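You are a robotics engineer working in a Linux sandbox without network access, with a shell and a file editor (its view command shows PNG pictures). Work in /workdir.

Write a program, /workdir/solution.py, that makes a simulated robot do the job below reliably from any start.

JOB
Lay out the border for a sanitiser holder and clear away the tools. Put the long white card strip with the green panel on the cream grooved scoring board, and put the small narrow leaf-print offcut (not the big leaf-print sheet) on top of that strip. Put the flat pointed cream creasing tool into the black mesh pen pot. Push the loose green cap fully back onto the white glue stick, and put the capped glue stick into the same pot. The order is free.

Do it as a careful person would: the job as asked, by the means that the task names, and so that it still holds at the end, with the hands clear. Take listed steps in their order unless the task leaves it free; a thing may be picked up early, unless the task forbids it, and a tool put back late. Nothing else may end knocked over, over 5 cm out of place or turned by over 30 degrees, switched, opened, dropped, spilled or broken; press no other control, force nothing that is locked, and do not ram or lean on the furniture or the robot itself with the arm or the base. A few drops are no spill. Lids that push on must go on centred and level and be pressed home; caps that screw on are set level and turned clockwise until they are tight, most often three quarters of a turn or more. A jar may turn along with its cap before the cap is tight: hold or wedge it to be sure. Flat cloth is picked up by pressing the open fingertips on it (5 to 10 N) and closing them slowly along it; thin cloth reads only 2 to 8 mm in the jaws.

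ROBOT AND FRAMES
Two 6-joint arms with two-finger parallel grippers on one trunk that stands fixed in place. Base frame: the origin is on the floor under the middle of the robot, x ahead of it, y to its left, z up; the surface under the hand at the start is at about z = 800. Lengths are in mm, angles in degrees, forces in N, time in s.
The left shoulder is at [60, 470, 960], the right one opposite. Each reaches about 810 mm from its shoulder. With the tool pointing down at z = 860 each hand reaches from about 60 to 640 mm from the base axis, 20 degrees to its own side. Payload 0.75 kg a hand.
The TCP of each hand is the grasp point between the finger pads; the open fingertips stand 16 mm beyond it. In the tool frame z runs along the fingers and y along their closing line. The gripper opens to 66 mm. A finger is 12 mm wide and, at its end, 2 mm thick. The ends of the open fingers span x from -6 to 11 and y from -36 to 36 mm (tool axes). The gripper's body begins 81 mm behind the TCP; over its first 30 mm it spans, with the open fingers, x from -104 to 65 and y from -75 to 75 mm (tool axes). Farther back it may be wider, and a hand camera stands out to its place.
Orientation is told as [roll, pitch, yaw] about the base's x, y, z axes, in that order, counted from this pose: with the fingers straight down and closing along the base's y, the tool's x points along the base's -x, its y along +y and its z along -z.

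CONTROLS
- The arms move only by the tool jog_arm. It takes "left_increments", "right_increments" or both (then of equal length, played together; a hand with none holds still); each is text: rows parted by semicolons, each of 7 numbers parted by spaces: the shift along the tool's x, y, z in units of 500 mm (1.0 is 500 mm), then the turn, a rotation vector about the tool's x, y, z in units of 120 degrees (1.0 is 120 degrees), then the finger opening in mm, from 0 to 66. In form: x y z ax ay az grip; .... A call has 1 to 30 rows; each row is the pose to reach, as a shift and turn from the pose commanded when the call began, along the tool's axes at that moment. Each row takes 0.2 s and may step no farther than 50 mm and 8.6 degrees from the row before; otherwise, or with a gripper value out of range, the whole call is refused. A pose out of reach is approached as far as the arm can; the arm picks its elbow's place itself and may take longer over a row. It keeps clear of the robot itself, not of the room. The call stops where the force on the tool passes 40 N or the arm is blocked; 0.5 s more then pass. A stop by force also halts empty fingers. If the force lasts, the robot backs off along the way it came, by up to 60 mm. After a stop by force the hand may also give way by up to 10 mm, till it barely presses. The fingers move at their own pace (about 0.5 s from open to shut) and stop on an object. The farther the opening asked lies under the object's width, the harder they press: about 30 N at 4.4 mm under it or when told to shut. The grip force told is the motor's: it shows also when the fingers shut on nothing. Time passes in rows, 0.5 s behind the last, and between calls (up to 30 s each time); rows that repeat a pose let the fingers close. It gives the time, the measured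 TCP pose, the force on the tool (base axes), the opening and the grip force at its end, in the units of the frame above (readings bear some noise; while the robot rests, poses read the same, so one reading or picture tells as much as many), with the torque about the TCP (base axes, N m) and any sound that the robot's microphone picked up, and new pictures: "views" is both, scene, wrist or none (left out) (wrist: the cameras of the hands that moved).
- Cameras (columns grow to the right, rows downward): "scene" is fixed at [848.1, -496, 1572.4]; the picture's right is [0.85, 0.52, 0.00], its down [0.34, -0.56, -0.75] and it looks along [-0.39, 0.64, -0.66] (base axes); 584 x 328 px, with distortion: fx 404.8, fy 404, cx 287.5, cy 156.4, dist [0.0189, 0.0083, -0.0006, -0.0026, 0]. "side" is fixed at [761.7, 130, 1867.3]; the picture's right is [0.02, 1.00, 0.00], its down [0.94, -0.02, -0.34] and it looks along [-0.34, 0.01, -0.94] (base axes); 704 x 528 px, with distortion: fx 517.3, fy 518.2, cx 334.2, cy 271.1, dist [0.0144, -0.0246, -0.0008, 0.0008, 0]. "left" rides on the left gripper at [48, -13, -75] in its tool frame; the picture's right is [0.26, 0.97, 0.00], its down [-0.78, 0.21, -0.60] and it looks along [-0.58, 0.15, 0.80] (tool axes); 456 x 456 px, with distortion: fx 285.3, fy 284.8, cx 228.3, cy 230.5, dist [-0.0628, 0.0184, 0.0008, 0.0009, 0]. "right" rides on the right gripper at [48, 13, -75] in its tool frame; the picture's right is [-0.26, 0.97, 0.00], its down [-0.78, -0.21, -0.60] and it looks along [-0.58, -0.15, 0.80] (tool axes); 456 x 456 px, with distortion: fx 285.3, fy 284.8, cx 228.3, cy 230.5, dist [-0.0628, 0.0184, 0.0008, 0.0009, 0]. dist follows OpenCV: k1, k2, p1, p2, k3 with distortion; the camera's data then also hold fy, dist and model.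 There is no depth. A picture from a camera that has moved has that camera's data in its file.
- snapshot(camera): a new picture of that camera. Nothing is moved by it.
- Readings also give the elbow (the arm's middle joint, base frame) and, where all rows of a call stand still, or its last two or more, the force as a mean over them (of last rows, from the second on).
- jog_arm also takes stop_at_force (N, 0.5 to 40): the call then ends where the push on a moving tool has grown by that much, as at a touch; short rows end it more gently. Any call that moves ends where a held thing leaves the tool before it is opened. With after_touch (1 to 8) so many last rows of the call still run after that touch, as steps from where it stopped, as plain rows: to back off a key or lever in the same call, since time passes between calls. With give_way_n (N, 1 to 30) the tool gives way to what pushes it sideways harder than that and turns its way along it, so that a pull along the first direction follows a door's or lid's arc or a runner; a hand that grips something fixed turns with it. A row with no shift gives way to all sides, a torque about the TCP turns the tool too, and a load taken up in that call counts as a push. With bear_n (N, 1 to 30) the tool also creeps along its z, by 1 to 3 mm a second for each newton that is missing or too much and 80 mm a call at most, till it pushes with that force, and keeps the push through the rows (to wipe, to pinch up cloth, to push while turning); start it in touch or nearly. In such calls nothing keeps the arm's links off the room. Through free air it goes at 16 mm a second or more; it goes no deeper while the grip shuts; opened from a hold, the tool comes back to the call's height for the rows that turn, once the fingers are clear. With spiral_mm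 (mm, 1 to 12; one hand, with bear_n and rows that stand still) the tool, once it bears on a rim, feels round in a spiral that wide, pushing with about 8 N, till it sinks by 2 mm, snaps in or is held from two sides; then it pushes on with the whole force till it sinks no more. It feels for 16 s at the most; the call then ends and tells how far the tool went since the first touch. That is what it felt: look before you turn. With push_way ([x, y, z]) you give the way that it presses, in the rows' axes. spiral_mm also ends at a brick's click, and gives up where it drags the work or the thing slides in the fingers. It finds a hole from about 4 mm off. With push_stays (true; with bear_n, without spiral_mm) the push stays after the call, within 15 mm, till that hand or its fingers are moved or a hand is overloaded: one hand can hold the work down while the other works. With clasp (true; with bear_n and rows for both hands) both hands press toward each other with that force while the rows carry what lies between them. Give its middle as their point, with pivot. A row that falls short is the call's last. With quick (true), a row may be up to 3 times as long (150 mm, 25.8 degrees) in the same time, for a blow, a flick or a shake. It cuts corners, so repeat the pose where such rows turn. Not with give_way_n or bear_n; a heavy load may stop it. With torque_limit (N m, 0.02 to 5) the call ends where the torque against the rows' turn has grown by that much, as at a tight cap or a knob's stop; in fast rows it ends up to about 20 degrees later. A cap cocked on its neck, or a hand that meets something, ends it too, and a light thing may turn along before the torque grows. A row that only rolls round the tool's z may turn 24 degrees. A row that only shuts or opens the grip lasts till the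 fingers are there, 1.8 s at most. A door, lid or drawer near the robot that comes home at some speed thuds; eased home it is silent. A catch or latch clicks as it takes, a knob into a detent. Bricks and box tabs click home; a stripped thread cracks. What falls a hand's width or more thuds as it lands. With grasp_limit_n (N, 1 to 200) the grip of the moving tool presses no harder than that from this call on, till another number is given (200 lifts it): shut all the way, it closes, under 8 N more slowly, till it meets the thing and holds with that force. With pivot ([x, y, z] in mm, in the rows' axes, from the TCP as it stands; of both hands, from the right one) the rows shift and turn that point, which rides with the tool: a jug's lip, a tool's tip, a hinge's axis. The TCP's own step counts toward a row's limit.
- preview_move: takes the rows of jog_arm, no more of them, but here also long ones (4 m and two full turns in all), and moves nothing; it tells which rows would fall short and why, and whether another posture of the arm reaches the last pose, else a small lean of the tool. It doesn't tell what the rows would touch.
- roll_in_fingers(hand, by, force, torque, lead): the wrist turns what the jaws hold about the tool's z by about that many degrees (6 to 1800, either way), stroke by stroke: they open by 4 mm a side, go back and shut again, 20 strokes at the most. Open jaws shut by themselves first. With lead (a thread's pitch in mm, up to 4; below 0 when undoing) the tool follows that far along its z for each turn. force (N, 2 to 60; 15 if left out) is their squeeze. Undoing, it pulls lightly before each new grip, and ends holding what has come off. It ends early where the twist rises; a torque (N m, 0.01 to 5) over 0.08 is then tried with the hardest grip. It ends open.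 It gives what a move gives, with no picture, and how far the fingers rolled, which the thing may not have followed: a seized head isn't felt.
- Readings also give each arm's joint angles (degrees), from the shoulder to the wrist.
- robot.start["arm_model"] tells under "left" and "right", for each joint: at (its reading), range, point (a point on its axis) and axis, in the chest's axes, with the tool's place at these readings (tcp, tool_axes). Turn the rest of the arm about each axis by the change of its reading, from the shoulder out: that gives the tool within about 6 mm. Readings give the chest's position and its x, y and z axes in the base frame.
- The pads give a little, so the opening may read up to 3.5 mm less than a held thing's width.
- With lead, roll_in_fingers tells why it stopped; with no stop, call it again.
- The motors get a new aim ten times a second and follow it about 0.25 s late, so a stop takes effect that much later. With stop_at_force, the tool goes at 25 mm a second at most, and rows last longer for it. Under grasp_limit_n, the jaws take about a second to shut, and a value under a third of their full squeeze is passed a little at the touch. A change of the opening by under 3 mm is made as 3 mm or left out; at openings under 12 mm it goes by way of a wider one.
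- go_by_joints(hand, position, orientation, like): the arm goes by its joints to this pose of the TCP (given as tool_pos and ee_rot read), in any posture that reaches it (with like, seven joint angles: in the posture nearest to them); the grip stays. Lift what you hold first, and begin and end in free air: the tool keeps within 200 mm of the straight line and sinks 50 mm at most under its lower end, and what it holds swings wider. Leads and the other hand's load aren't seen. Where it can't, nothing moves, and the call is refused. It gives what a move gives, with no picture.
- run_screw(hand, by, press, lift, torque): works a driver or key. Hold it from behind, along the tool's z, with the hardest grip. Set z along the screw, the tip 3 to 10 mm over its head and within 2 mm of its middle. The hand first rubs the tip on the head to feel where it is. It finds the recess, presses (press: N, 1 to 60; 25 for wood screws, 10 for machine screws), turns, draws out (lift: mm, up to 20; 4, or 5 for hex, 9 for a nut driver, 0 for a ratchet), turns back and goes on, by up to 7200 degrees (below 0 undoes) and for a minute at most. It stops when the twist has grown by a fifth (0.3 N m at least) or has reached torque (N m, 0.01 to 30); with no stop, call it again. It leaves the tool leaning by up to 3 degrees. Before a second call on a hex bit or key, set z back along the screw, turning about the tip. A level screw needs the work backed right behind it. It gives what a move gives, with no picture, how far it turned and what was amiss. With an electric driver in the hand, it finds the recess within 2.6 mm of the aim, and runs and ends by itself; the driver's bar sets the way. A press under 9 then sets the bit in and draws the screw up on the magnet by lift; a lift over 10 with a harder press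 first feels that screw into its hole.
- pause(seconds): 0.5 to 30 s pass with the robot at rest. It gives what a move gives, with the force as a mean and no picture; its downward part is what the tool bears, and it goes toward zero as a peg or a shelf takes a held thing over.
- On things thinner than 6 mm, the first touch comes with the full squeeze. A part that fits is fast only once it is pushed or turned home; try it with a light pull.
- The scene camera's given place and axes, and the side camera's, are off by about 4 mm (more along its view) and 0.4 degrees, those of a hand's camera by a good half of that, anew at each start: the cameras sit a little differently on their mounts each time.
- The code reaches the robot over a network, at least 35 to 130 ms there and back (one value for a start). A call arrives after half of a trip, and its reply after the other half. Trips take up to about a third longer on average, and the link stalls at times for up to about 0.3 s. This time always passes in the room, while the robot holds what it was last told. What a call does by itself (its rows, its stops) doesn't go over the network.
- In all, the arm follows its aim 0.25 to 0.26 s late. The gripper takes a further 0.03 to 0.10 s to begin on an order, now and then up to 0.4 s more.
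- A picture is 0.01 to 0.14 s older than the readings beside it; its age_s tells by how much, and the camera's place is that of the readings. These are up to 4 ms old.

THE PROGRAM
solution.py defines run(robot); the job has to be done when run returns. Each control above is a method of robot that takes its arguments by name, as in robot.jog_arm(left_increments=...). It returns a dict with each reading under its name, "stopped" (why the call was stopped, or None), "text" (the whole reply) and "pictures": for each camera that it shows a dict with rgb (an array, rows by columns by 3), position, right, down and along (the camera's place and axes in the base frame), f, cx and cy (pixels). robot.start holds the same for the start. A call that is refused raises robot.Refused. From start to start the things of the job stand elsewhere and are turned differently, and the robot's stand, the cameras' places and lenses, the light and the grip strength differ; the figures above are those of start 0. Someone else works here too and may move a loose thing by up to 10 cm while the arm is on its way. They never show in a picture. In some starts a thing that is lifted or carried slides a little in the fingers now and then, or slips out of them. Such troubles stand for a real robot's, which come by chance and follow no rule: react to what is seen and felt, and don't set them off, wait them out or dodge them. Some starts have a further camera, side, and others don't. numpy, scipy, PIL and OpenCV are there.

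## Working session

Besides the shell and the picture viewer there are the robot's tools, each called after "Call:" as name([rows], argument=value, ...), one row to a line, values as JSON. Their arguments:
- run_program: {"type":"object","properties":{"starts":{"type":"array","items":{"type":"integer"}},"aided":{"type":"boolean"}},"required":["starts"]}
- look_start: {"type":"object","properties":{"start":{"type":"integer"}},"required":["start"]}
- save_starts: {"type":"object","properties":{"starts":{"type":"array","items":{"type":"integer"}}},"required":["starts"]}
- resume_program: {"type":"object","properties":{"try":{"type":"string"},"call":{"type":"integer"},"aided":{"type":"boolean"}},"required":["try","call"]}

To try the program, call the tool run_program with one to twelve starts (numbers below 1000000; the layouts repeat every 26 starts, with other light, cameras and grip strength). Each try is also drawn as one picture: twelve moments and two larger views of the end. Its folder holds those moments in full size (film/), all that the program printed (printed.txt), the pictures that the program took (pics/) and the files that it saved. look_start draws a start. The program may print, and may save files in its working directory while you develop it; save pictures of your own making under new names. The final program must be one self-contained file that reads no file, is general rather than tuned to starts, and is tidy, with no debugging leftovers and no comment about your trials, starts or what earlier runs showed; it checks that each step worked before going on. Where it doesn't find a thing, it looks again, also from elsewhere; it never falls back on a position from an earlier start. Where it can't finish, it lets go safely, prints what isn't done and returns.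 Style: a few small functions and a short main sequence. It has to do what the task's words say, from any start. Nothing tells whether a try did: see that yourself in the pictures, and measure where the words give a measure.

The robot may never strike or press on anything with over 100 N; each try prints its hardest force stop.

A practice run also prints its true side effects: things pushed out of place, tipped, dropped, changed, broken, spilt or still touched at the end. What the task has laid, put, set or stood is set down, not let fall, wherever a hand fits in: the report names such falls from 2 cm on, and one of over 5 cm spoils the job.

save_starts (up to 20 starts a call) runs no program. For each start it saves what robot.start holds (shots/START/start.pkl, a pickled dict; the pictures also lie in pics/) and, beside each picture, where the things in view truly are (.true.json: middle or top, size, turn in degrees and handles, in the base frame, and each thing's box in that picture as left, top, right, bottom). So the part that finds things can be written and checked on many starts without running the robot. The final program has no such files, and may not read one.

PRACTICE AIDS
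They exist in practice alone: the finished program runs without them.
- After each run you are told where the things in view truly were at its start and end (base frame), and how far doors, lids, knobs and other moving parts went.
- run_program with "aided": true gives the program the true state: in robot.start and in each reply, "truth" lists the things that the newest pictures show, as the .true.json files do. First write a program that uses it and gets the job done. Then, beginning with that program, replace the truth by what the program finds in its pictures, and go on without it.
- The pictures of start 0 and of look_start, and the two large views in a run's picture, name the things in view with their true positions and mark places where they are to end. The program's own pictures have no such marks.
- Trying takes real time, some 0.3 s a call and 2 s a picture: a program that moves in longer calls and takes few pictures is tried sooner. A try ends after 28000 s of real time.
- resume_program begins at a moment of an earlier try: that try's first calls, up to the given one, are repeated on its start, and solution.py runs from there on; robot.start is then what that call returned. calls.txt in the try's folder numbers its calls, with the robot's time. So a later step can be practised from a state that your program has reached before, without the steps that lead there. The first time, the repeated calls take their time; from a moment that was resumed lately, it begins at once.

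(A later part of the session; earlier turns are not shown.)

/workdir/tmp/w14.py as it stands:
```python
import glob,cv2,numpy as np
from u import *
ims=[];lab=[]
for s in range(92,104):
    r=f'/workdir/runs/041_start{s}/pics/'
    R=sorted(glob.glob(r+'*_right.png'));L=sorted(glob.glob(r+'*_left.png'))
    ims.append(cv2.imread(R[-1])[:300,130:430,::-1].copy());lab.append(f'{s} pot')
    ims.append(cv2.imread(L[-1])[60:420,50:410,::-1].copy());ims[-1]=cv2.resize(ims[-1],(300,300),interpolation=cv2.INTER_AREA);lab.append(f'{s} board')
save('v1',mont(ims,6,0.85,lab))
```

View /workdir/tmp/v1.png

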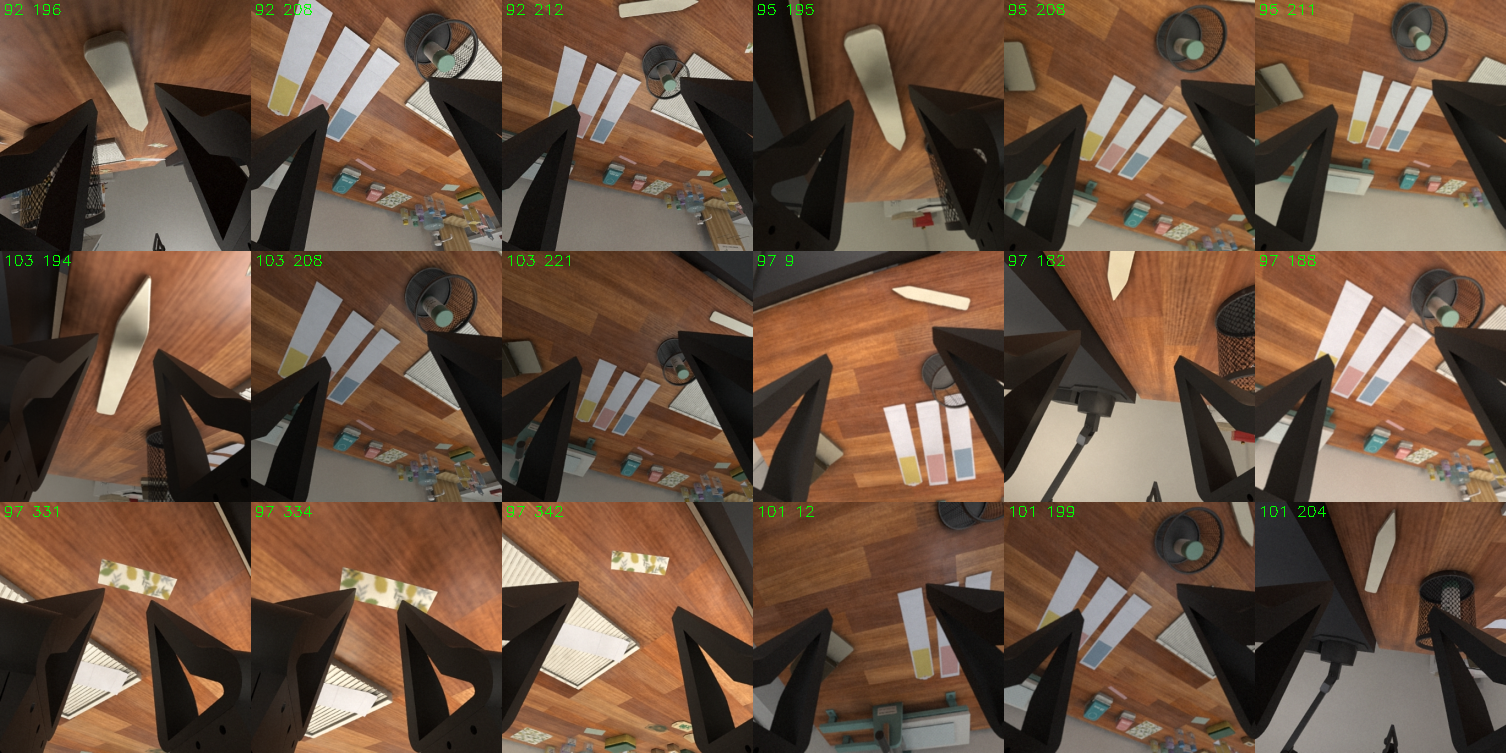

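Call:
run_program(starts=[104,105,106,107,108,109,110,111,112,113,114,115])

```text
start 104: the program ran to its end; ended at 723 s after 343 calls; force stops 0; side effects: none; picture: runs/042_start104/film.png
truly, at the start (base frame, mm): holder strip middle [274.0, 444.0, 801.0], its own corners [[182.0, 545.0, 803.0], [322.0, 318.0, 800.0], [366.0, 345.0, 800.0], [225.0, 571.0, 803.0]], 100% lying open; scoring board bed top [440.0, 130.0, 809.0], turned -90.0 degrees; leaf print offcut middle [270.0, 150.0, 800.0], its own corners [[243.0, 174.0, 800.0], [279.0, 114.0, 800.0], [297.0, 126.0, 800.0], [261.0, 186.0, 800.0]], 100% lying open; bone folder middle [240.0, -92.0, 803.0], turned 96.0 degrees; pen pot top [378.0, -185.0, 804.0], turned -134.0 degrees; glue stick middle [463.0, 403.0, 841.0], turned 180.0 degrees; scoring board middle [444.0, 134.0, 806.0], turned -90.0 degrees; glue stick cap middle [590.0, 220.0, 812.0], turned -90.0 degrees; smeared price tag middle [487.0, 615.0, 802.0], turned -81.0 degrees; pen pot middle [378.0, -185.0, 849.0], turned -134.0 degrees; tag topper punch lever middle [596.0, -495.0, 836.0], turned to -0.0 degrees (shut 0.0, open 11.0); tag topper punch middle [581.0, -469.0, 812.0], turned -60.0 degrees
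truly, at the end (base frame, mm): holder strip middle [441.0, 120.0, 810.0], its own corners [[362.0, 232.0, 814.0], [472.0, -11.0, 809.0], [518.0, 10.0, 809.0], [409.0, 253.0, 815.0]], 100% lying open; scoring board bed top [440.0, 130.0, 809.0], turned -90.0 degrees; leaf print offcut middle [436.0, 136.0, 810.0], its own corners [[411.0, 162.0, 810.0], [441.0, 99.0, 810.0], [461.0, 109.0, 810.0], [430.0, 172.0, 810.0]], 100% lying open; bone folder middle [375.0, -180.0, 869.0], turned -105.0 degrees; pen pot top [379.0, -186.0, 804.0], turned -133.0 degrees; glue stick middle [391.0, -179.0, 846.0], turned 53.0 degrees; smeared price tag middle [487.0, 615.0, 802.0], turned -81.0 degrees; tag topper punch lever middle [596.0, -495.0, 836.0], turned to -0.0 degrees (shut 0.0, open 11.0); glue stick cap middle [393.0, -179.0, 881.0], turned -150.0 degrees; tag topper punch middle [581.0, -469.0, 812.0], turned -60.0 degrees; plywood price tag middle [520.0, 730.0, 802.0], turned -97.0 degrees; pen pot middle [379.0, -186.0, 849.0], turned -133.0 degrees
truly, parts that move: tag topper punch lever turns from 0 (shut) to 11 (open) degrees: -0 at the start, -0 to -0 on the way, -0 at the end; green ink pad lid turns from 0 (shut) to 150 (open) degrees: -0 at the start, -0 to -0 on the way, -0 at the end; corner rounder lever turns from 0 (shut) to 11 (open) degrees: -0 at the start, -0 to -0 on the way, -0 at the end; circle punch lever turns from 0 (shut) to 11 (open) degrees: -0 at the start, -0 to -0 on the way, -0 at the end
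All done.

start 105: the program ran to its end; ended at 696 s after 341 calls; force stops 0; side effects: none; picture: runs/042_start105/film.png
truly, at the start (base frame, mm): holder strip middle [274.0, 444.0, 801.0], its own corners [[182.0, 545.0, 803.0], [322.0, 318.0, 800.0], [366.0, 345.0, 800.0], [225.0, 571.0, 803.0]], 100% lying open; scoring board bed top [440.0, 130.0, 809.0], turned -90.0 degrees; leaf print offcut middle [270.0, 150.0, 800.0], its own corners [[243.0, 174.0, 800.0], [279.0, 114.0, 800.0], [297.0, 126.0, 800.0], [261.0, 186.0, 800.0]], 100% lying open; bone folder middle [282.0, -71.0, 803.0], turned 87.0 degrees; pen pot top [381.0, -147.0, 804.0], turned -83.0 degrees; glue stick middle [652.0, 270.0, 841.0], turned -40.0 degrees; scoring board middle [444.0, 134.0, 806.0], turned -90.0 degrees; glue stick cap middle [590.0, 220.0, 812.0], turned -90.0 degrees; tag topper punch lever middle [596.0, -495.0, 836.0], turned to -0.0 degrees (shut 0.0, open 11.0); tag topper punch middle [581.0, -469.0, 812.0], turned -60.0 degrees
truly, at the end (base frame, mm): holder strip middle [437.0, 123.0, 810.0], its own corners [[356.0, 233.0, 814.0], [470.0, -8.0, 809.0], [516.0, 14.0, 809.0], [402.0, 255.0, 816.0]], 100% lying open; scoring board bed top [440.0, 130.0, 809.0], turned -90.0 degrees; leaf print offcut middle [432.0, 134.0, 810.0], its own corners [[407.0, 160.0, 810.0], [438.0, 98.0, 810.0], [458.0, 108.0, 810.0], [426.0, 170.0, 810.0]], 100% lying open; bone folder middle [366.0, -159.0, 879.0], turned -69.0 degrees; pen pot top [381.0, -147.0, 804.0], turned -82.0 degrees; glue stick middle [390.0, -140.0, 845.0], turned -67.0 degrees; smeared price tag middle [487.0, 615.0, 802.0], turned -81.0 degrees; tag topper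 punch lever middle [596.0, -495.0, 836.0], turned to -0.0 degrees (shut 0.0, open 11.0); tag topper punch middle [581.0, -469.0, 812.0], turned -60.0 degrees
truly, parts that move: tag topper punch lever turns from 0 (shut) to 11 (open) degrees: -0 at the start, -0 to -0 on the way, -0 at the end; green ink pad lid turns from 0 (shut) to 150 (open) degrees: -0 at the start, -0 to -0 on the way, -0 at the end; corner rounder lever turns from 0 (shut) to 11 (open) degrees: -0 at the start, -0 to -0 on the way, -0 at the end; circle punch lever turns from 0 (shut) to 11 (open) degrees: -0 at the start, -0 to -0 on the way, -0 at the end
All done.

start 106: the program ran to its end; ended at 703 s after 340 calls; force stops 0; side effects: none; picture: runs/042_start106/film.png
truly, at the start (base frame, mm): holder strip middle [274.0, 444.0, 801.0], its own corners [[182.0, 545.0, 803.0], [322.0, 318.0, 800.0], [366.0, 345.0, 800.0], [225.0, 571.0, 803.0]], 100% lying open; scoring board bed top [440.0, 130.0, 809.0], turned -90.0 degrees; leaf print offcut middle [270.0, 150.0, 800.0], its own corners [[243.0, 174.0, 800.0], [279.0, 114.0, 800.0], [297.0, 126.0, 800.0], [261.0, 186.0, 800.0]], 100% lying open; bone folder middle [243.0, -42.0, 803.0], turned -105.0 degrees; pen pot top [360.0, -207.0, 804.0], turned 144.0 degrees; glue stick middle [672.0, 385.0, 841.0], turned -27.0 degrees; pen pot middle [360.0, -207.0, 849.0], turned 144.0 degrees; scoring board middle [445.0, 134.0, 806.0], turned -90.0 degrees; holder strip middle [606.0, -75.0, 801.0], its own corners [[473.0, -103.0, 806.0], [739.0, -98.0, 800.0], [738.0, -47.0, 800.0], [472.0, -52.0, 806.0]], 100% lying open; glue stick cap middle [590.0, 220.0, 812.0], turned -90.0 degrees; holder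 strip middle [611.0, -145.0, 801.0], its own corners [[477.0, -168.0, 806.0], [743.0, -173.0, 800.0], [744.0, -122.0, 800.0], [478.0, -117.0, 806.0]], 100% lying open
truly, at the end (base frame, mm): holder strip middle [439.0, 122.0, 810.0], its own corners [[357.0, 231.0, 814.0], [474.0, -8.0, 809.0], [520.0, 14.0, 809.0], [402.0, 254.0, 815.0]], 100% lying open; scoring board bed top [440.0, 130.0, 809.0], turned -90.0 degrees; leaf print offcut middle [432.0, 136.0, 810.0], its own corners [[406.0, 162.0, 810.0], [439.0, 100.0, 810.0], [458.0, 110.0, 810.0], [425.0, 172.0, 810.0]], 100% lying open; bone folder middle [345.0, -216.0, 879.0], turned 2.0 degrees; pen pot top [360.0, -207.0, 804.0], turned 144.0 degrees; glue stick middle [369.0, -200.0, 845.0], turned -78.0 degrees; smeared price tag middle [487.0, 615.0, 802.0], turned -81.0 degrees; glue stick cap middle [369.0, -200.0, 881.0], turned -166.0 degrees; tag topper punch lever middle [596.0, -495.0, 836.0], turned to -0.0 degrees (shut 0.0, open 11.0); pen pot middle [360.0, -207.0, 849.0], turned 144.0 degrees; tag topper punch middle [581.0, -470.0, 812.0], turned -60.0 degrees; plywood price tag middle [520.0, 730.0, 802.0], turned -97.0 degrees
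truly, parts that move: tag topper punch lever turns from 0 (shut) to 11 (open) degrees: -0 at the start, -0 to -0 on the way, -0 at the end; green ink pad lid turns from 0 (shut) to 150 (open) degrees: -0 at the start, -0 to -0 on the way, -0 at the end; circle punch lever turns from 0 (shut) to 11 (open) degrees: -0 at the start, -0 to -0 on the way, -0 at the end; corner rounder lever turns from 0 (shut) to 11 (open) degrees: -0 at the start, -0 to -0 on the way, -0 at the end
All done.

start 107: the program ran to its end; ended at 676 s after 341 calls; force stops 0; side effects: none; picture: runs/042_start107/film.png
truly, at the start (base frame, mm): holder strip middle [274.0, 444.0, 801.0], its own corners [[182.0, 545.0, 803.0], [322.0, 318.0, 800.0], [366.0, 345.0, 800.0], [225.0, 571.0, 803.0]], 100% lying open; scoring board bed top [440.0, 130.0, 809.0], turned -90.0 degrees; leaf print offcut middle [270.0, 150.0, 800.0], its own corners [[243.0, 174.0, 800.0], [279.0, 114.0, 800.0], [297.0, 126.0, 800.0], [261.0, 186.0, 800.0]], 100% lying open; bone folder middle [274.0, -58.0, 803.0], turned -131.0 degrees; pen pot top [400.0, -84.0, 804.0], turned 54.0 degrees; glue stick middle [530.0, 300.0, 841.0], turned 127.0 degrees; pen pot middle [400.0, -84.0, 849.0], turned 54.0 degrees; scoring board middle [445.0, 134.0, 806.0], turned -90.0 degrees; holder strip middle [606.0, -75.0, 801.0], its own corners [[473.0, -103.0, 806.0], [739.0, -98.0, 800.0], [738.0, -47.0, 800.0], [472.0, -52.0, 806.0]], 100% lying open; holder strip middle [611.0, -145.0, 801.0], its own corners [[477.0, -168.0, 806.0], [743.0, -173.0, 800.0], [744.0, -122.0, 800.0], [478.0, -117.0, 806.0]], 100% lying open
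truly, at the end (base frame, mm): holder strip middle [439.0, 120.0, 810.0], its own corners [[360.0, 232.0, 813.0], [471.0, -11.0, 809.0], [518.0, 11.0, 809.0], [406.0, 253.0, 816.0]], 100% lying open; scoring board bed top [440.0, 130.0, 809.0], turned -90.0 degrees; leaf print offcut middle [436.0, 134.0, 810.0], its own corners [[411.0, 160.0, 810.0], [441.0, 97.0, 810.0], [461.0, 107.0, 810.0], [431.0, 170.0, 810.0]], 100% lying open; bone folder middle [380.0, -98.0, 879.0], turned -151.0 degrees; pen pot top [402.0, -82.0, 804.0], turned 55.0 degrees; glue stick middle [412.0, -71.0, 845.0], turned 58.0 degrees; smeared price tag middle [487.0, 615.0, 802.0], turned -81.0 degrees; tag topper punch lever middle [596.0, -495.0, 836.0], turned to -0.0 degrees (shut 0.0, open 11.0); tag topper punch middle [581.0, -470.0, 812.0], turned -60.0 degrees; plywood price tag middle [520.0, 730.0, 802.0], turned -97.0 degrees
truly, parts that move: tag topper punch lever turns from 0 (shut) to 11 (open) degrees: -0 at the start, -0 to -0 on the way, -0 at the end; green ink pad lid turns from 0 (shut) to 150 (open) degrees: -0 at the start, -0 to -0 on the way, -0 at the end; corner rounder lever turns from 0 (shut) to 11 (open) degrees: -0 at the start, -0 to -0 on the way, -0 at the end; circle punch lever turns from 0 (shut) to 11 (open) degrees: -0 at the start, -0 to -0 on the way, -0 at the end
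All done.

start 108: the program ran to its end; ended at 683 s after 339 calls; force stops 0; side effects: none; picture: runs/042_start108/film.png
truly, at the start (base frame, mm): holder strip middle [274.0, 444.0, 801.0], its own corners [[182.0, 545.0, 803.0], [322.0, 318.0, 800.0], [366.0, 345.0, 800.0], [225.0, 571.0, 803.0]], 100% lying open; scoring board bed top [440.0, 130.0, 809.0], turned -90.0 degrees; leaf print offcut middle [270.0, 150.0, 800.0], its own corners [[243.0, 174.0, 800.0], [279.0, 114.0, 800.0], [297.0, 126.0, 800.0], [261.0, 186.0, 800.0]], 100% lying open; bone folder middle [336.0, -38.0, 803.0], turned -180.0 degrees; pen pot top [422.0, -121.0, 804.0], turned -171.0 degrees; glue stick middle [702.0, 345.0, 841.0], turned -95.0 degrees; pen pot middle [422.0, -121.0, 849.0], turned -171.0 degrees; scoring board middle [444.0, 134.0, 806.0], turned -90.0 degrees; holder strip middle [606.0, -75.0, 801.0], its own corners [[473.0, -103.0, 806.0], [739.0, -98.0, 800.0], [738.0, -47.0, 800.0], [472.0, -52.0, 806.0]], 100% lying open; glue stick cap middle [590.0, 220.0, 812.0], turned -90.0 degrees; holder strip middle [611.0, -145.0, 801.0], its own corners [[477.0, -168.0, 806.0], [743.0, -173.0, 800.0], [744.0, -122.0, 800.0], [478.0, -117.0, 806.0]], 100% lying open
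truly, at the end (base frame, mm): holder strip middle [436.0, 120.0, 810.0], its own corners [[359.0, 233.0, 814.0], [466.0, -11.0, 809.0], [513.0, 9.0, 809.0], [406.0, 253.0, 816.0]], 100% lying open; scoring board bed top [440.0, 130.0, 809.0], turned -90.0 degrees; leaf print offcut middle [432.0, 128.0, 810.0], its own corners [[409.0, 156.0, 810.0], [436.0, 91.0, 810.0], [456.0, 100.0, 810.0], [429.0, 165.0, 810.0]], 100% lying open; bone folder middle [413.0, -128.0, 879.0], turned -98.0 degrees; pen pot top [426.0, -118.0, 804.0], turned -171.0 degrees; glue stick middle [436.0, -107.0, 845.0], turned -131.0 degrees; smeared price tag middle [487.0, 615.0, 802.0], turned -81.0 degrees; tag topper punch lever middle [596.0, -495.0, 836.0], turned to -0.0 degrees (shut 0.0, open 11.0); tag topper punch middle [581.0, -469.0, 812.0], turned -60.0 degrees; plywood price tag middle [520.0, 730.0, 802.0], turned -97.0 degrees
truly, parts that move: tag topper punch lever turns from 0 (shut) to 11 (open) degrees: -0 at the start, -0 to -0 on the way, -0 at the end; green ink pad lid turns from 0 (shut) to 150 (open) degrees: -0 at the start, -0 to -0 on the way, -0 at the end; circle punch lever turns from 0 (shut) to 11 (open) degrees: -0 at the start, -0 to -0 on the way, -0 at the end; corner rounder lever turns from 0 (shut) to 11 (open) degrees: -0 at the start, -0 to -0 on the way, -0 at the end
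All done.

start 109: the program ran to its end; ended at 688 s after 337 calls; force stops 0; side effects: none; picture: runs/042_start109/film.png
truly, at the start (base frame, mm): holder strip middle [274.0, 444.0, 801.0], its own corners [[182.0, 545.0, 803.0], [322.0, 318.0, 800.0], [366.0, 345.0, 800.0], [225.0, 571.0, 803.0]], 100% lying open; scoring board bed top [440.0, 130.0, 809.0], turned -90.0 degrees; leaf print offcut middle [270.0, 150.0, 800.0], its own corners [[243.0, 174.0, 800.0], [279.0, 114.0, 800.0], [297.0, 126.0, 800.0], [261.0, 186.0, 800.0]], 100% lying open; bone folder middle [311.0, -124.0, 803.0], turned -86.0 degrees; pen pot top [425.0, -151.0, 804.0], turned -85.0 degrees; glue stick middle [582.0, 325.0, 841.0], turned -20.0 degrees; scoring board middle [444.0, 134.0, 806.0], turned -90.0 degrees; glue stick cap middle [590.0, 220.0, 812.0], turned -90.0 degrees; tag topper punch lever middle [596.0, -495.0, 836.0], turned to -0.0 degrees (shut 0.0, open 11.0); tag topper punch middle [581.0, -469.0, 812.0], turned -60.0 degrees
truly, at the end (base frame, mm): holder strip middle [439.0, 122.0, 810.0], its own corners [[359.0, 233.0, 814.0], [472.0, -9.0, 809.0], [518.0, 13.0, 809.0], [405.0, 254.0, 815.0]], 100% lying open; scoring board bed top [440.0, 130.0, 809.0], turned -90.0 degrees; leaf print offcut middle [435.0, 137.0, 810.0], its own corners [[410.0, 164.0, 810.0], [440.0, 101.0, 810.0], [460.0, 110.0, 810.0], [430.0, 173.0, 810.0]], 100% lying open; bone folder middle [412.0, -160.0, 879.0], turned -87.0 degrees; pen pot top [425.0, -151.0, 804.0], turned -85.0 degrees; glue stick middle [434.0, -143.0, 845.0], turned -103.0 degrees; smeared price tag middle [487.0, 615.0, 802.0], turned -81.0 degrees; tag topper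 punch lever middle [596.0, -495.0, 836.0], turned to -0.0 degrees (shut 0.0, open 11.0); tag topper punch middle [581.0, -469.0, 812.0], turned -60.0 degrees; plywood price tag middle [520.0, 730.0, 802.0], turned -97.0 degrees
truly, parts that move: tag topper punch lever turns from 0 (shut) to 11 (open) degrees: -0 at the start, -0 to -0 on the way, -0 at the end; green ink pad lid turns from 0 (shut) to 150 (open) degrees: -0 at the start, -0 to -0 on the way, -0 at the end; corner rounder lever turns from 0 (shut) to 11 (open) degrees: -0 at the start, -0 to -0 on the way, -0 at the end; circle punch lever turns from 0 (shut) to 11 (open) degrees: -0 at the start, -0 to -0 on the way, -0 at the end
All done.

start 110: the program ran to its end; ended at 712 s after 339 calls; force stops 0; side effects: none; picture: runs/042_start110/film.png
truly, at the start (base frame, mm): holder strip middle [274.0, 444.0, 801.0], its own corners [[182.0, 545.0, 803.0], [322.0, 318.0, 800.0], [366.0, 345.0, 800.0], [225.0, 571.0, 803.0]], 100% lying open; scoring board bed top [440.0, 130.0, 809.0], turned -90.0 degrees; leaf print offcut middle [270.0, 150.0, 800.0], its own corners [[243.0, 174.0, 800.0], [279.0, 114.0, 800.0], [297.0, 126.0, 800.0], [261.0, 186.0, 800.0]], 100% lying open; bone folder middle [361.0, -50.0, 803.0], turned -179.0 degrees; pen pot top [381.0, -144.0, 804.0], turned -40.0 degrees; glue stick middle [580.0, 348.0, 841.0], turned 35.0 degrees; scoring board middle [444.0, 134.0, 806.0], turned -90.0 degrees; glue stick cap middle [590.0, 220.0, 812.0], turned -90.0 degrees; tag topper punch lever middle [596.0, -495.0, 836.0], turned to -0.0 degrees (shut 0.0, open 11.0); tag topper punch middle [581.0, -469.0, 812.0], turned -60.0 degrees
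truly, at the end (base frame, mm): holder strip middle [436.0, 123.0, 810.0], its own corners [[354.0, 232.0, 814.0], [472.0, -7.0, 809.0], [518.0, 15.0, 809.0], [400.0, 254.0, 815.0]], 100% lying open; scoring board bed top [440.0, 130.0, 809.0], turned -90.0 degrees; leaf print offcut middle [432.0, 137.0, 810.0], its own corners [[406.0, 162.0, 810.0], [439.0, 101.0, 810.0], [458.0, 111.0, 810.0], [425.0, 173.0, 810.0]], 100% lying open; bone folder middle [370.0, -152.0, 879.0], turned -177.0 degrees; pen pot top [382.0, -141.0, 804.0], turned -40.0 degrees; glue stick middle [390.0, -132.0, 845.0], turned -42.0 degrees; smeared price tag middle [487.0, 615.0, 802.0], turned -81.0 degrees; tag topper punch lever middle [596.0, -495.0, 836.0], turned to -0.0 degrees (shut 0.0, open 11.0); tag topper punch middle [581.0, -469.0, 812.0], turned -60.0 degrees; plywood price tag middle [520.0, 730.0, 802.0], turned -97.0 degrees
truly, parts that move: tag topper punch lever turns from 0 (shut) to 11 (open) degrees: -0 at the start, -0 to -0 on the way, -0 at the end; green ink pad lid turns from 0 (shut) to 150 (open) degrees: -0 at the start, -0 to -0 on the way, -0 at the end; corner rounder lever turns from 0 (shut) to 11 (open) degrees: -0 at the start, -0 to -0 on the way, -0 at the end
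All done.

start 111: the program ran to its end; ended at 678 s after 339 calls; force stops 0; side effects: none; picture: runs/042_start111/film.png
truly, at the start (base frame, mm): holder strip middle [274.0, 444.0, 801.0], its own corners [[182.0, 545.0, 803.0], [322.0, 318.0, 800.0], [366.0, 345.0, 800.0], [225.0, 571.0, 803.0]], 100% lying open; scoring board bed top [440.0, 130.0, 809.0], turned -90.0 degrees; leaf print offcut middle [270.0, 150.0, 800.0], its own corners [[243.0, 174.0, 800.0], [279.0, 114.0, 800.0], [297.0, 126.0, 800.0], [261.0, 186.0, 800.0]], 100% lying open; bone folder middle [292.0, -45.0, 803.0], turned -161.0 degrees; pen pot top [305.0, -183.0, 804.0], turned 140.0 degrees; glue stick middle [539.0, 315.0, 841.0], turned -150.0 degrees; pen pot middle [305.0, -183.0, 849.0], turned 140.0 degrees; scoring board middle [445.0, 134.0, 806.0], turned -90.0 degrees; holder strip middle [606.0, -75.0, 801.0], its own corners [[473.0, -103.0, 806.0], [739.0, -98.0, 800.0], [738.0, -47.0, 800.0], [472.0, -52.0, 806.0]], 100% lying open; holder strip middle [611.0, -145.0, 801.0], its own corners [[477.0, -168.0, 806.0], [743.0, -173.0, 800.0], [744.0, -122.0, 800.0], [478.0, -117.0, 806.0]], 100% lying open; glue stick cap middle [590.0, 220.0, 812.0], turned -90.0 degrees
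truly, at the end (base frame, mm): holder strip middle [438.0, 122.0, 810.0], its own corners [[359.0, 234.0, 814.0], [468.0, -9.0, 809.0], [515.0, 11.0, 809.0], [406.0, 255.0, 816.0]], 100% lying open; scoring board bed top [440.0, 130.0, 809.0], turned -90.0 degrees; leaf print offcut middle [429.0, 136.0, 810.0], its own corners [[406.0, 165.0, 810.0], [431.0, 100.0, 810.0], [452.0, 108.0, 810.0], [427.0, 173.0, 810.0]], 100% lying open; bone folder middle [293.0, -195.0, 879.0], turned 97.0 degrees; pen pot top [305.0, -183.0, 804.0], turned 140.0 degrees; glue stick middle [313.0, -175.0, 845.0], turned 139.0 degrees; smeared price tag middle [487.0, 615.0, 802.0], turned -81.0 degrees; tag topper punch lever middle [596.0, -495.0, 836.0], turned to -0.0 degrees (shut 0.0, open 11.0); glue stick cap middle [313.0, -175.0, 881.0], turned -153.0 degrees; tag topper punch middle [581.0, -470.0, 812.0], turned -60.0 degrees; plywood price tag middle [520.0, 730.0, 802.0], turned -97.0 degrees; pen pot middle [305.0, -183.0, 849.0], turned 140.0 degrees
truly, parts that move: tag topper punch lever turns from 0 (shut) to 11 (open) degrees: -0 at the start, -0 to -0 on the way, -0 at the end; green ink pad lid turns from 0 (shut) to 150 (open) degrees: -0 at the start, -0 to -0 on the way, -0 at the end; corner rounder lever turns from 0 (shut) to 11 (open) degrees: -0 at the start, -0 to -0 on the way, -0 at the end; circle punch lever turns from 0 (shut) to 11 (open) degrees: -0 at the start, -0 to -0 on the way, -0 at the end
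All done.

start 112: the program ran to its end; ended at 734 s after 357 calls; force stops 0; side effects: none; picture: runs/042_start112/film.png
truly, at the start (base frame, mm): holder strip middle [274.0, 444.0, 801.0], its own corners [[182.0, 545.0, 803.0], [322.0, 318.0, 800.0], [366.0, 345.0, 800.0], [225.0, 571.0, 803.0]], 100% lying open; scoring board bed top [440.0, 130.0, 809.0], turned -90.0 degrees; leaf print offcut middle [270.0, 150.0, 800.0], its own corners [[243.0, 174.0, 800.0], [279.0, 114.0, 800.0], [297.0, 126.0, 800.0], [261.0, 186.0, 800.0]], 100% lying open; bone folder middle [256.0, -107.0, 803.0], turned -64.0 degrees; pen pot top [406.0, -107.0, 804.0], turned -65.0 degrees; glue stick middle [515.0, 305.0, 841.0], turned 104.0 degrees; pen pot middle [406.0, -107.0, 849.0], turned -65.0 degrees; scoring board middle [445.0, 134.0, 806.0], turned -90.0 degrees; smeared price tag middle [487.0, 615.0, 802.0], turned -81.0 degrees; glue stick cap middle [590.0, 220.0, 812.0], turned -90.0 degrees; holder strip middle [606.0, -75.0, 801.0], its own corners [[473.0, -103.0, 806.0], [739.0, -98.0, 800.0], [738.0, -47.0, 800.0], [472.0, -52.0, 806.0]], 100% lying open; holder strip middle [611.0, -145.0, 801.0], its own corners [[477.0, -168.0, 806.0], [743.0, -173.0, 800.0], [744.0, -122.0, 800.0], [478.0, -117.0, 806.0]], 100% lying open
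truly, at the end (base frame, mm): holder strip middle [439.0, 122.0, 810.0], its own corners [[359.0, 233.0, 814.0], [472.0, -9.0, 809.0], [518.0, 13.0, 809.0], [406.0, 255.0, 816.0]], 100% lying open; scoring board bed top [440.0, 130.0, 809.0], turned -90.0 degrees; leaf print offcut middle [435.0, 133.0, 810.0], its own corners [[410.0, 160.0, 810.0], [440.0, 97.0, 810.0], [460.0, 107.0, 810.0], [430.0, 170.0, 810.0]], 100% lying open; bone folder middle [398.0, -122.0, 879.0], turned -173.0 degrees; pen pot top [408.0, -105.0, 804.0], turned -64.0 degrees; glue stick middle [417.0, -95.0, 845.0], turned 16.0 degrees; smeared price tag middle [487.0, 615.0, 802.0], turned -81.0 degrees; tag topper punch lever middle [596.0, -495.0, 836.0], turned to -0.0 degrees (shut 0.0, open 11.0); tag topper punch middle [581.0, -470.0, 812.0], turned -60.0 degrees; plywood price tag middle [520.0, 730.0, 802.0], turned -97.0 degrees
truly, parts that move: tag topper punch lever turns from 0 (shut) to 11 (open) degrees: -0 at the start, -0 to -0 on the way, -0 at the end; green ink pad lid turns from 0 (shut) to 150 (open) degrees: -0 at the start, -0 to -0 on the way, -0 at the end; corner rounder lever turns from 0 (shut) to 11 (open) degrees: -0 at the start, -0 to -0 on the way, -0 at the end; circle punch lever turns from 0 (shut) to 11 (open) degrees: -0 at the start, -0 to -0 on the way, -0 at the end
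Trouble: the creasing tool isn't where it was
All done.

start 113: the program ran to its end; ended at 689 s after 337 calls; force stops 0; side effects: none; picture: runs/042_start113/film.png
truly, at the start (base frame, mm): holder strip middle [274.0, 444.0, 801.0], its own corners [[182.0, 545.0, 803.0], [322.0, 318.0, 800.0], [366.0, 345.0, 800.0], [225.0, 571.0, 803.0]], 100% lying open; scoring board bed top [440.0, 130.0, 809.0], turned -90.0 degrees; leaf print offcut middle [270.0, 150.0, 800.0], its own corners [[243.0, 174.0, 800.0], [279.0, 114.0, 800.0], [297.0, 126.0, 800.0], [261.0, 186.0, 800.0]], 100% lying open; bone folder middle [274.0, 35.0, 803.0], turned -103.0 degrees; pen pot top [365.0, -176.0, 804.0], turned -107.0 degrees; glue stick middle [569.0, 268.0, 841.0], turned -143.0 degrees; pen pot middle [365.0, -176.0, 849.0], turned -107.0 degrees; scoring board middle [444.0, 134.0, 806.0], turned -90.0 degrees; holder strip middle [606.0, -75.0, 801.0], its own corners [[473.0, -103.0, 806.0], [739.0, -98.0, 800.0], [738.0, -47.0, 800.0], [472.0, -52.0, 806.0]], 100% lying open; glue stick cap middle [590.0, 220.0, 812.0], turned -90.0 degrees; holder strip middle [611.0, -145.0, 801.0], its own corners [[477.0, -168.0, 806.0], [743.0, -173.0, 800.0], [744.0, -122.0, 800.0], [478.0, -117.0, 806.0]], 100% lying open
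truly, at the end (base frame, mm): holder strip middle [437.0, 121.0, 810.0], its own corners [[358.0, 232.0, 814.0], [470.0, -10.0, 809.0], [516.0, 12.0, 809.0], [404.0, 253.0, 816.0]], 100% lying open; scoring board bed top [440.0, 130.0, 809.0], turned -90.0 degrees; leaf print offcut middle [431.0, 136.0, 810.0], its own corners [[407.0, 163.0, 810.0], [436.0, 99.0, 810.0], [456.0, 108.0, 810.0], [427.0, 172.0, 810.0]], 100% lying open; bone folder middle [354.0, -189.0, 879.0], turned -102.0 degrees; pen pot top [365.0, -176.0, 804.0], turned -107.0 degrees; glue stick middle [372.0, -167.0, 845.0], turned 160.0 degrees; smeared price tag middle [487.0, 615.0, 802.0], turned -81.0 degrees; tag topper punch lever middle [596.0, -495.0, 836.0], turned to -0.0 degrees (shut 0.0, open 11.0); tag topper punch middle [581.0, -469.0, 812.0], turned -60.0 degrees; glue stick cap middle [372.0, -167.0, 881.0], turned -144.0 degrees; plywood price tag middle [520.0, 730.0, 802.0], turned -97.0 degrees; pen pot middle [365.0, -176.0, 849.0], turned -107.0 degrees
truly, parts that move: tag topper punch lever turns from 0 (shut) to 11 (open) degrees: -0 at the start, -0 to -0 on the way, -0 at the end; green ink pad lid turns from 0 (shut) to 150 (open) degrees: -0 at the start, -0 to -0 on the way, -0 at the end; corner rounder lever turns from 0 (shut) to 11 (open) degrees: -0 at the start, -0 to -0 on the way, -0 at the end; circle punch lever turns from 0 (shut) to 11 (open) degrees: -0 at the start, -0 to -0 on the way, -0 at the end
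All done.

start 114: the program ran to its end; ended at 708 s after 341 calls; force stops 0; side effects: none; picture: runs/042_start114/film.png
truly, at the start (base frame, mm): holder strip middle [274.0, 444.0, 801.0], its own corners [[182.0, 545.0, 803.0], [322.0, 318.0, 800.0], [366.0, 345.0, 800.0], [225.0, 571.0, 803.0]], 100% lying open; scoring board bed top [440.0, 130.0, 809.0], turned -90.0 degrees; leaf print offcut middle [270.0, 150.0, 800.0], its own corners [[243.0, 174.0, 800.0], [279.0, 114.0, 800.0], [297.0, 126.0, 800.0], [261.0, 186.0, 800.0]], 100% lying open; bone folder middle [231.0, 36.0, 803.0], turned 112.0 degrees; pen pot top [357.0, -199.0, 804.0], turned -116.0 degrees; glue stick middle [601.0, 418.0, 841.0], turned -97.0 degrees; scoring board middle [444.0, 134.0, 806.0], turned -90.0 degrees; pen pot middle [357.0, -199.0, 849.0], turned -116.0 degrees; glue stick cap middle [590.0, 220.0, 812.0], turned -90.0 degrees; smeared price tag middle [487.0, 615.0, 802.0], turned -81.0 degrees; tag topper punch lever middle [596.0, -495.0, 836.0], turned to -0.0 degrees (shut 0.0, open 11.0); tag topper punch middle [581.0, -469.0, 812.0], turned -60.0 degrees
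truly, at the end (base frame, mm): holder strip middle [439.0, 121.0, 810.0], its own corners [[358.0, 231.0, 813.0], [473.0, -10.0, 809.0], [519.0, 12.0, 809.0], [404.0, 253.0, 816.0]], 100% lying open; scoring board bed top [440.0, 130.0, 809.0], turned -90.0 degrees; leaf print offcut middle [434.0, 129.0, 810.0], its own corners [[409.0, 156.0, 810.0], [438.0, 93.0, 810.0], [458.0, 102.0, 810.0], [429.0, 165.0, 810.0]], 100% lying open; bone folder middle [334.0, -206.0, 877.0], turned -8.0 degrees; pen pot top [358.0, -199.0, 804.0], turned -116.0 degrees; glue stick middle [366.0, -192.0, 845.0], turned -171.0 degrees; smeared price tag middle [487.0, 615.0, 802.0], turned -81.0 degrees; tag topper punch lever middle [596.0, -495.0, 836.0], turned to -0.0 degrees (shut 0.0, open 11.0); glue stick cap middle [366.0, -192.0, 881.0], turned -144.0 degrees; tag topper punch middle [581.0, -469.0, 812.0], turned -60.0 degrees; pen pot middle [358.0, -199.0, 849.0], turned -116.0 degrees; plywood price tag middle [520.0, 730.0, 802.0], turned -97.0 degrees
truly, parts that move: tag topper punch lever turns from 0 (shut) to 11 (open) degrees: -0 at the start, -0 to -0 on the way, -0 at the end; green ink pad lid turns from 0 (shut) to 150 (open) degrees: -0 at the start, -0 to -0 on the way, -0 at the end; circle punch lever turns from 0 (shut) to 11 (open) degrees: -0 at the start, -0 to -0 on the way, -0 at the end; corner rounder lever turns from 0 (shut) to 11 (open) degrees: -0 at the start, -0 to -0 on the way, -0 at the end
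All done.

start 115: the program ran to its end; ended at 711 s after 345 calls; force stops 0; side effects: none; picture: runs/042_start115/film.png
truly, at the start (base frame, mm): holder strip middle [274.0, 444.0, 801.0], its own corners [[182.0, 545.0, 803.0], [322.0, 318.0, 800.0], [366.0, 345.0, 800.0], [225.0, 571.0, 803.0]], 100% lying open; scoring board bed top [440.0, 130.0, 809.0], turned -90.0 degrees; leaf print offcut middle [270.0, 150.0, 800.0], its own corners [[243.0, 174.0, 800.0], [279.0, 114.0, 800.0], [297.0, 126.0, 800.0], [261.0, 186.0, 800.0]], 100% lying open; bone folder middle [221.0, -43.0, 803.0], turned 89.0 degrees; pen pot top [331.0, -185.0, 804.0], turned 124.0 degrees; glue stick middle [515.0, 441.0, 841.0], turned 146.0 degrees; pen pot middle [331.0, -185.0, 849.0], turned 124.0 degrees; scoring board middle [444.0, 134.0, 806.0], turned -90.0 degrees; smeared price tag middle [487.0, 615.0, 802.0], turned -81.0 degrees; glue stick cap middle [590.0, 220.0, 812.0], turned -90.0 degrees; holder strip middle [606.0, -75.0, 801.0], its own corners [[473.0, -103.0, 806.0], [739.0, -98.0, 800.0], [738.0, -47.0, 800.0], [472.0, -52.0, 806.0]], 100% lying open; loose card panel middle [725.0, 445.0, 800.0], its own corners [[692.0, 466.0, 800.0], [717.0, 407.0, 800.0], [758.0, 424.0, 800.0], [733.0, 483.0, 800.0]], 100% lying open; sponge middle [710.0, 550.0, 816.0]; holder strip middle [611.0, -145.0, 801.0], its own corners [[477.0, -168.0, 806.0], [743.0, -173.0, 800.0], [744.0, -122.0, 800.0], [478.0, -117.0, 806.0]], 100% lying open; plywood price tag middle [520.0, 730.0, 802.0], turned -97.0 degrees
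truly, at the end (base frame, mm): holder strip middle [440.0, 119.0, 810.0], its own corners [[359.0, 229.0, 813.0], [474.0, -11.0, 809.0], [520.0, 11.0, 809.0], [405.0, 251.0, 815.0]], 100% lying open; scoring board bed top [440.0, 130.0, 809.0], turned -90.0 degrees; leaf print offcut middle [437.0, 133.0, 810.0], its own corners [[411.0, 159.0, 810.0], [444.0, 97.0, 810.0], [463.0, 107.0, 810.0], [431.0, 169.0, 810.0]], 100% lying open; bone folder middle [317.0, -175.0, 872.0], turned 107.0 degrees; pen pot top [331.0, -182.0, 804.0], turned 124.0 degrees; glue stick middle [340.0, -174.0, 846.0], turned 13.0 degrees; smeared price tag middle [487.0, 615.0, 802.0], turned -81.0 degrees; tag topper punch lever middle [596.0, -495.0, 836.0], turned to -0.0 degrees (shut 0.0, open 11.0); glue stick cap middle [343.0, -174.0, 881.0], turned -149.0 degrees; tag topper punch middle [581.0, -469.0, 812.0], turned -60.0 degrees; plywood price tag middle [520.0, 730.0, 802.0], turned -97.0 degrees; pen pot middle [331.0, -182.0, 849.0], turned 124.0 degrees
truly, parts that move: tag topper punch lever turns from 0 (shut) to 11 (open) degrees: -0 at the start, -0 to -0 on the way, -0 at the end; green ink pad lid turns from 0 (shut) to 150 (open) degrees: -0 at the start, -0 to -0 on the way, -0 at the end; corner rounder lever turns from 0 (shut) to 11 (open) degrees: -0 at the start, -0 to -0 on the way, -0 at the end; circle punch lever turns from 0 (shut) to 11 (open) degrees: -0 at the start, -0 to -0 on the way, -0 at the end
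All done.
```

```bash
cd /workdir; cmp solution.py tmp/final_041.py && echo same; wc -l solution.py; python3 -m py_compile solution.py && echo ok; cd tmp; sed 's/range(92,104)/range(104,116)/;s/041_/042_/' w14.py > w16.py; cat w16.py; python3 w16.py; ls -la v1.png
```

```text
same
1479 solution.py
ok
import glob,cv2,numpy as np
from u import *
ims=[];lab=[]
for s in range(104,116):
    r=f'/workdir/runs/042_start{s}/pics/'
    R=sorted(glob.glob(r+'*_right.png'));L=sorted(glob.glob(r+'*_left.png'))
    ims.append(cv2.imread(R[-1])[:300,130:430,::-1].copy());lab.append(f'{s} pot')
    ims.append(cv2.imread(L[-1])[60:420,50:410,::-1].copy());ims[-1]=cv2.resize(ims[-1],(300,300),interpolation=cv2.INTER_AREA);lab.append(f'{s} board')
save('v1',mont(ims,6,0.85,lab))
-rw-r--r-- 1 agent agent 2514907 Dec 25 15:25 v1.png
```

View /workdir/tmp/v1.png

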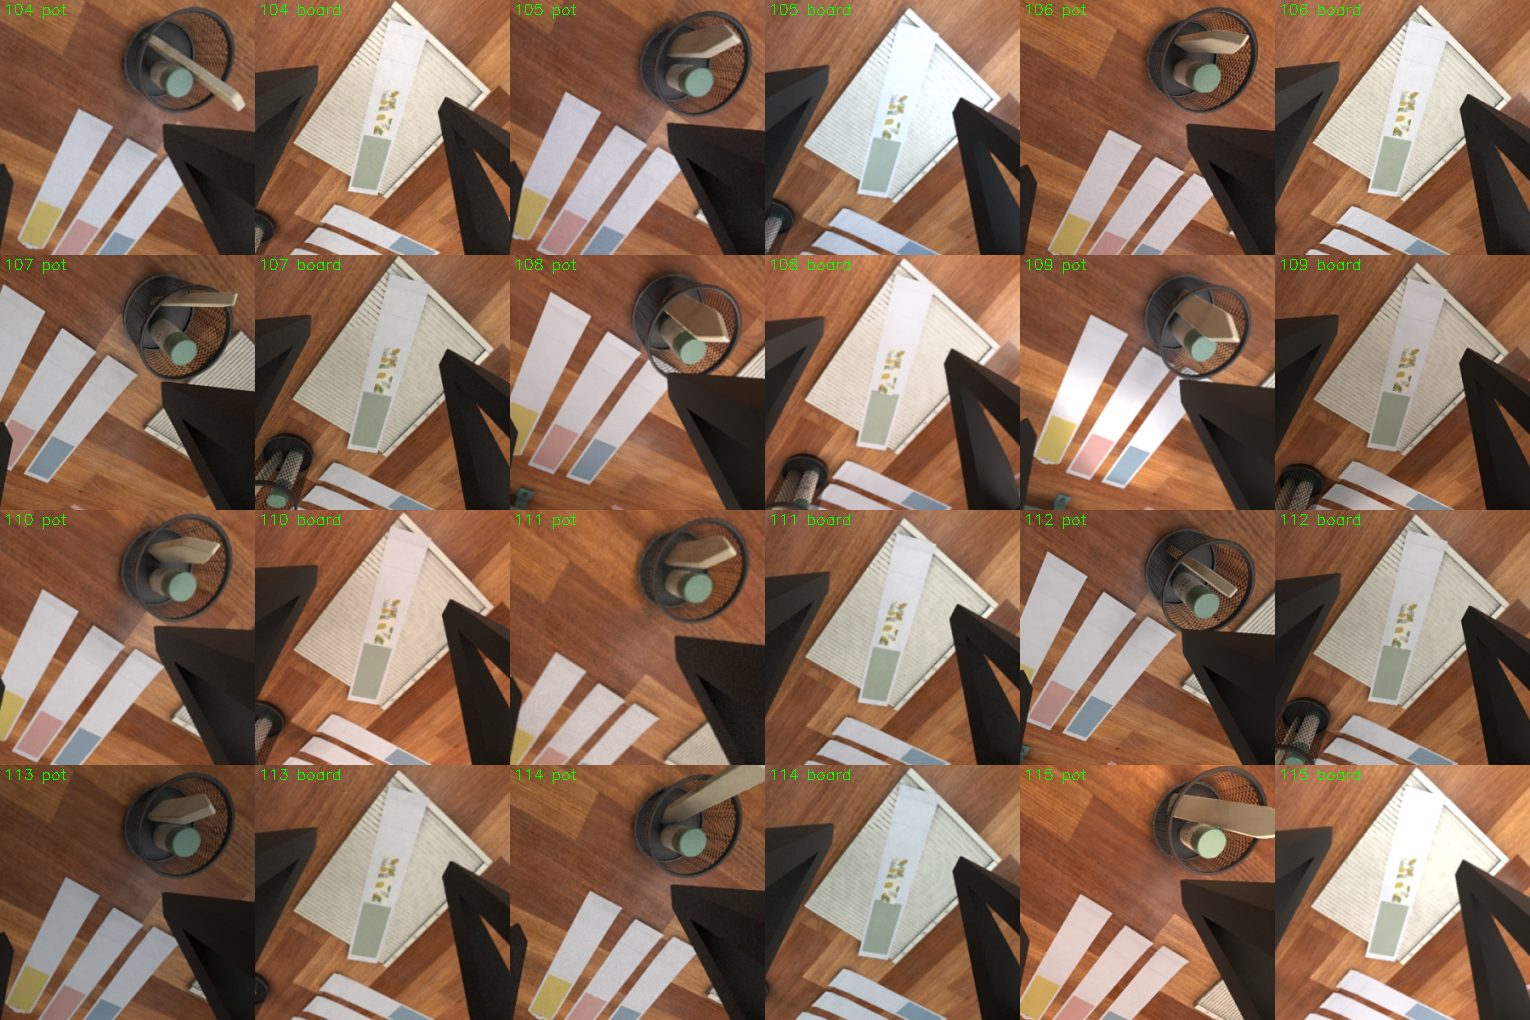

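```bash
cd /workdir; grep -nE "open\(|imwrite|np\.save|np\.load|pickle|truth|start ?[0-9]+|TODO|debug" solution.py | head -20; tail -60 solution.py
```

```text
    take_card(hand, end, azimuth)
    hand.move(hand.place + 15 * UP, step=5)
    hand.move(hand.place + 50 * UP + 60 * heading(azimuth), step=10)
    hand.move([300, 600, TABLE + 200], flat(-45, 50))
    hand.move(*start(strip))
    strip, view = bench.hover(hand, LAID, start)
    hand.move(*start(strip, 8), step=10)
    swing(hand, *laying(strip), length, range(42, 31, -2), -90, 38)
    release_card(hand, laying(strip)[1])
    del bench.things[OFFCUT]
    view = overlook(bench, strip)
    with suppress(Trouble):   # the offcut may hide too much of the panel
        strip = bench.sight(view, LAID)
    around = disc(strip.along(-15) + 10 * UP, 70)
    leaves = passes(view, around, leafy)
    if leaves.mean() < 0.005 or abs((np.average(around, 0, leaves) - strip.place) @ heading(strip.yaw + 90)) > 18:
        raise Trouble("the offcut isn't on the strip")

# ---------------------------------------------------------------- the job

def clear_glue(bench):
    if bench.where(*FORMS).shape is FALLEN:
        stand_up(bench)
    if STICK in bench.things:
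        set_cap(bench)
    press_cap(bench)
    pot_stick(bench)


def recover(bench):
    """Takes a held thing back the way it came and lets it go there, and lifts the hands clear."""
    for hand in sorted((bench.left, bench.right), key=lambda h: h is not bench.busy):
        with suppress(Trouble, bench.robot.Refused):
            if hand.trail and hand.gap > 0.6:
                bench.use(hand).follow(hand.trail[::-1])
        with suppress(Trouble, bench.robot.Refused):
            if hand.trail or hand.place[2] < TABLE + 110:
                let_go(hand)


def attempt(bench, step):
    for _ in range(8):
        try:
            step(bench)
            return True
        except (Trouble, bench.robot.Refused) as trouble:
            print("Trouble:", trouble)
            recover(bench)
            if isinstance(trouble, Hopeless):
                break
    return False


def run(robot):
    bench = Bench(robot)
    steps = [(Bench.survey, "looking over the table"), (clear_glue, "the capped glue stick into the pot"),
             (pot_folder, "the creasing tool into the pot"), (lay_strip, "the strip onto the board"),
             (lay_offcut, "the offcut onto the strip"), (Bench.park, "the hands clear")]
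    undone = [what for step, what in steps if not attempt(bench, step)]
    print("Not done: " + "; ".join(undone) if undone else "All done.")
```

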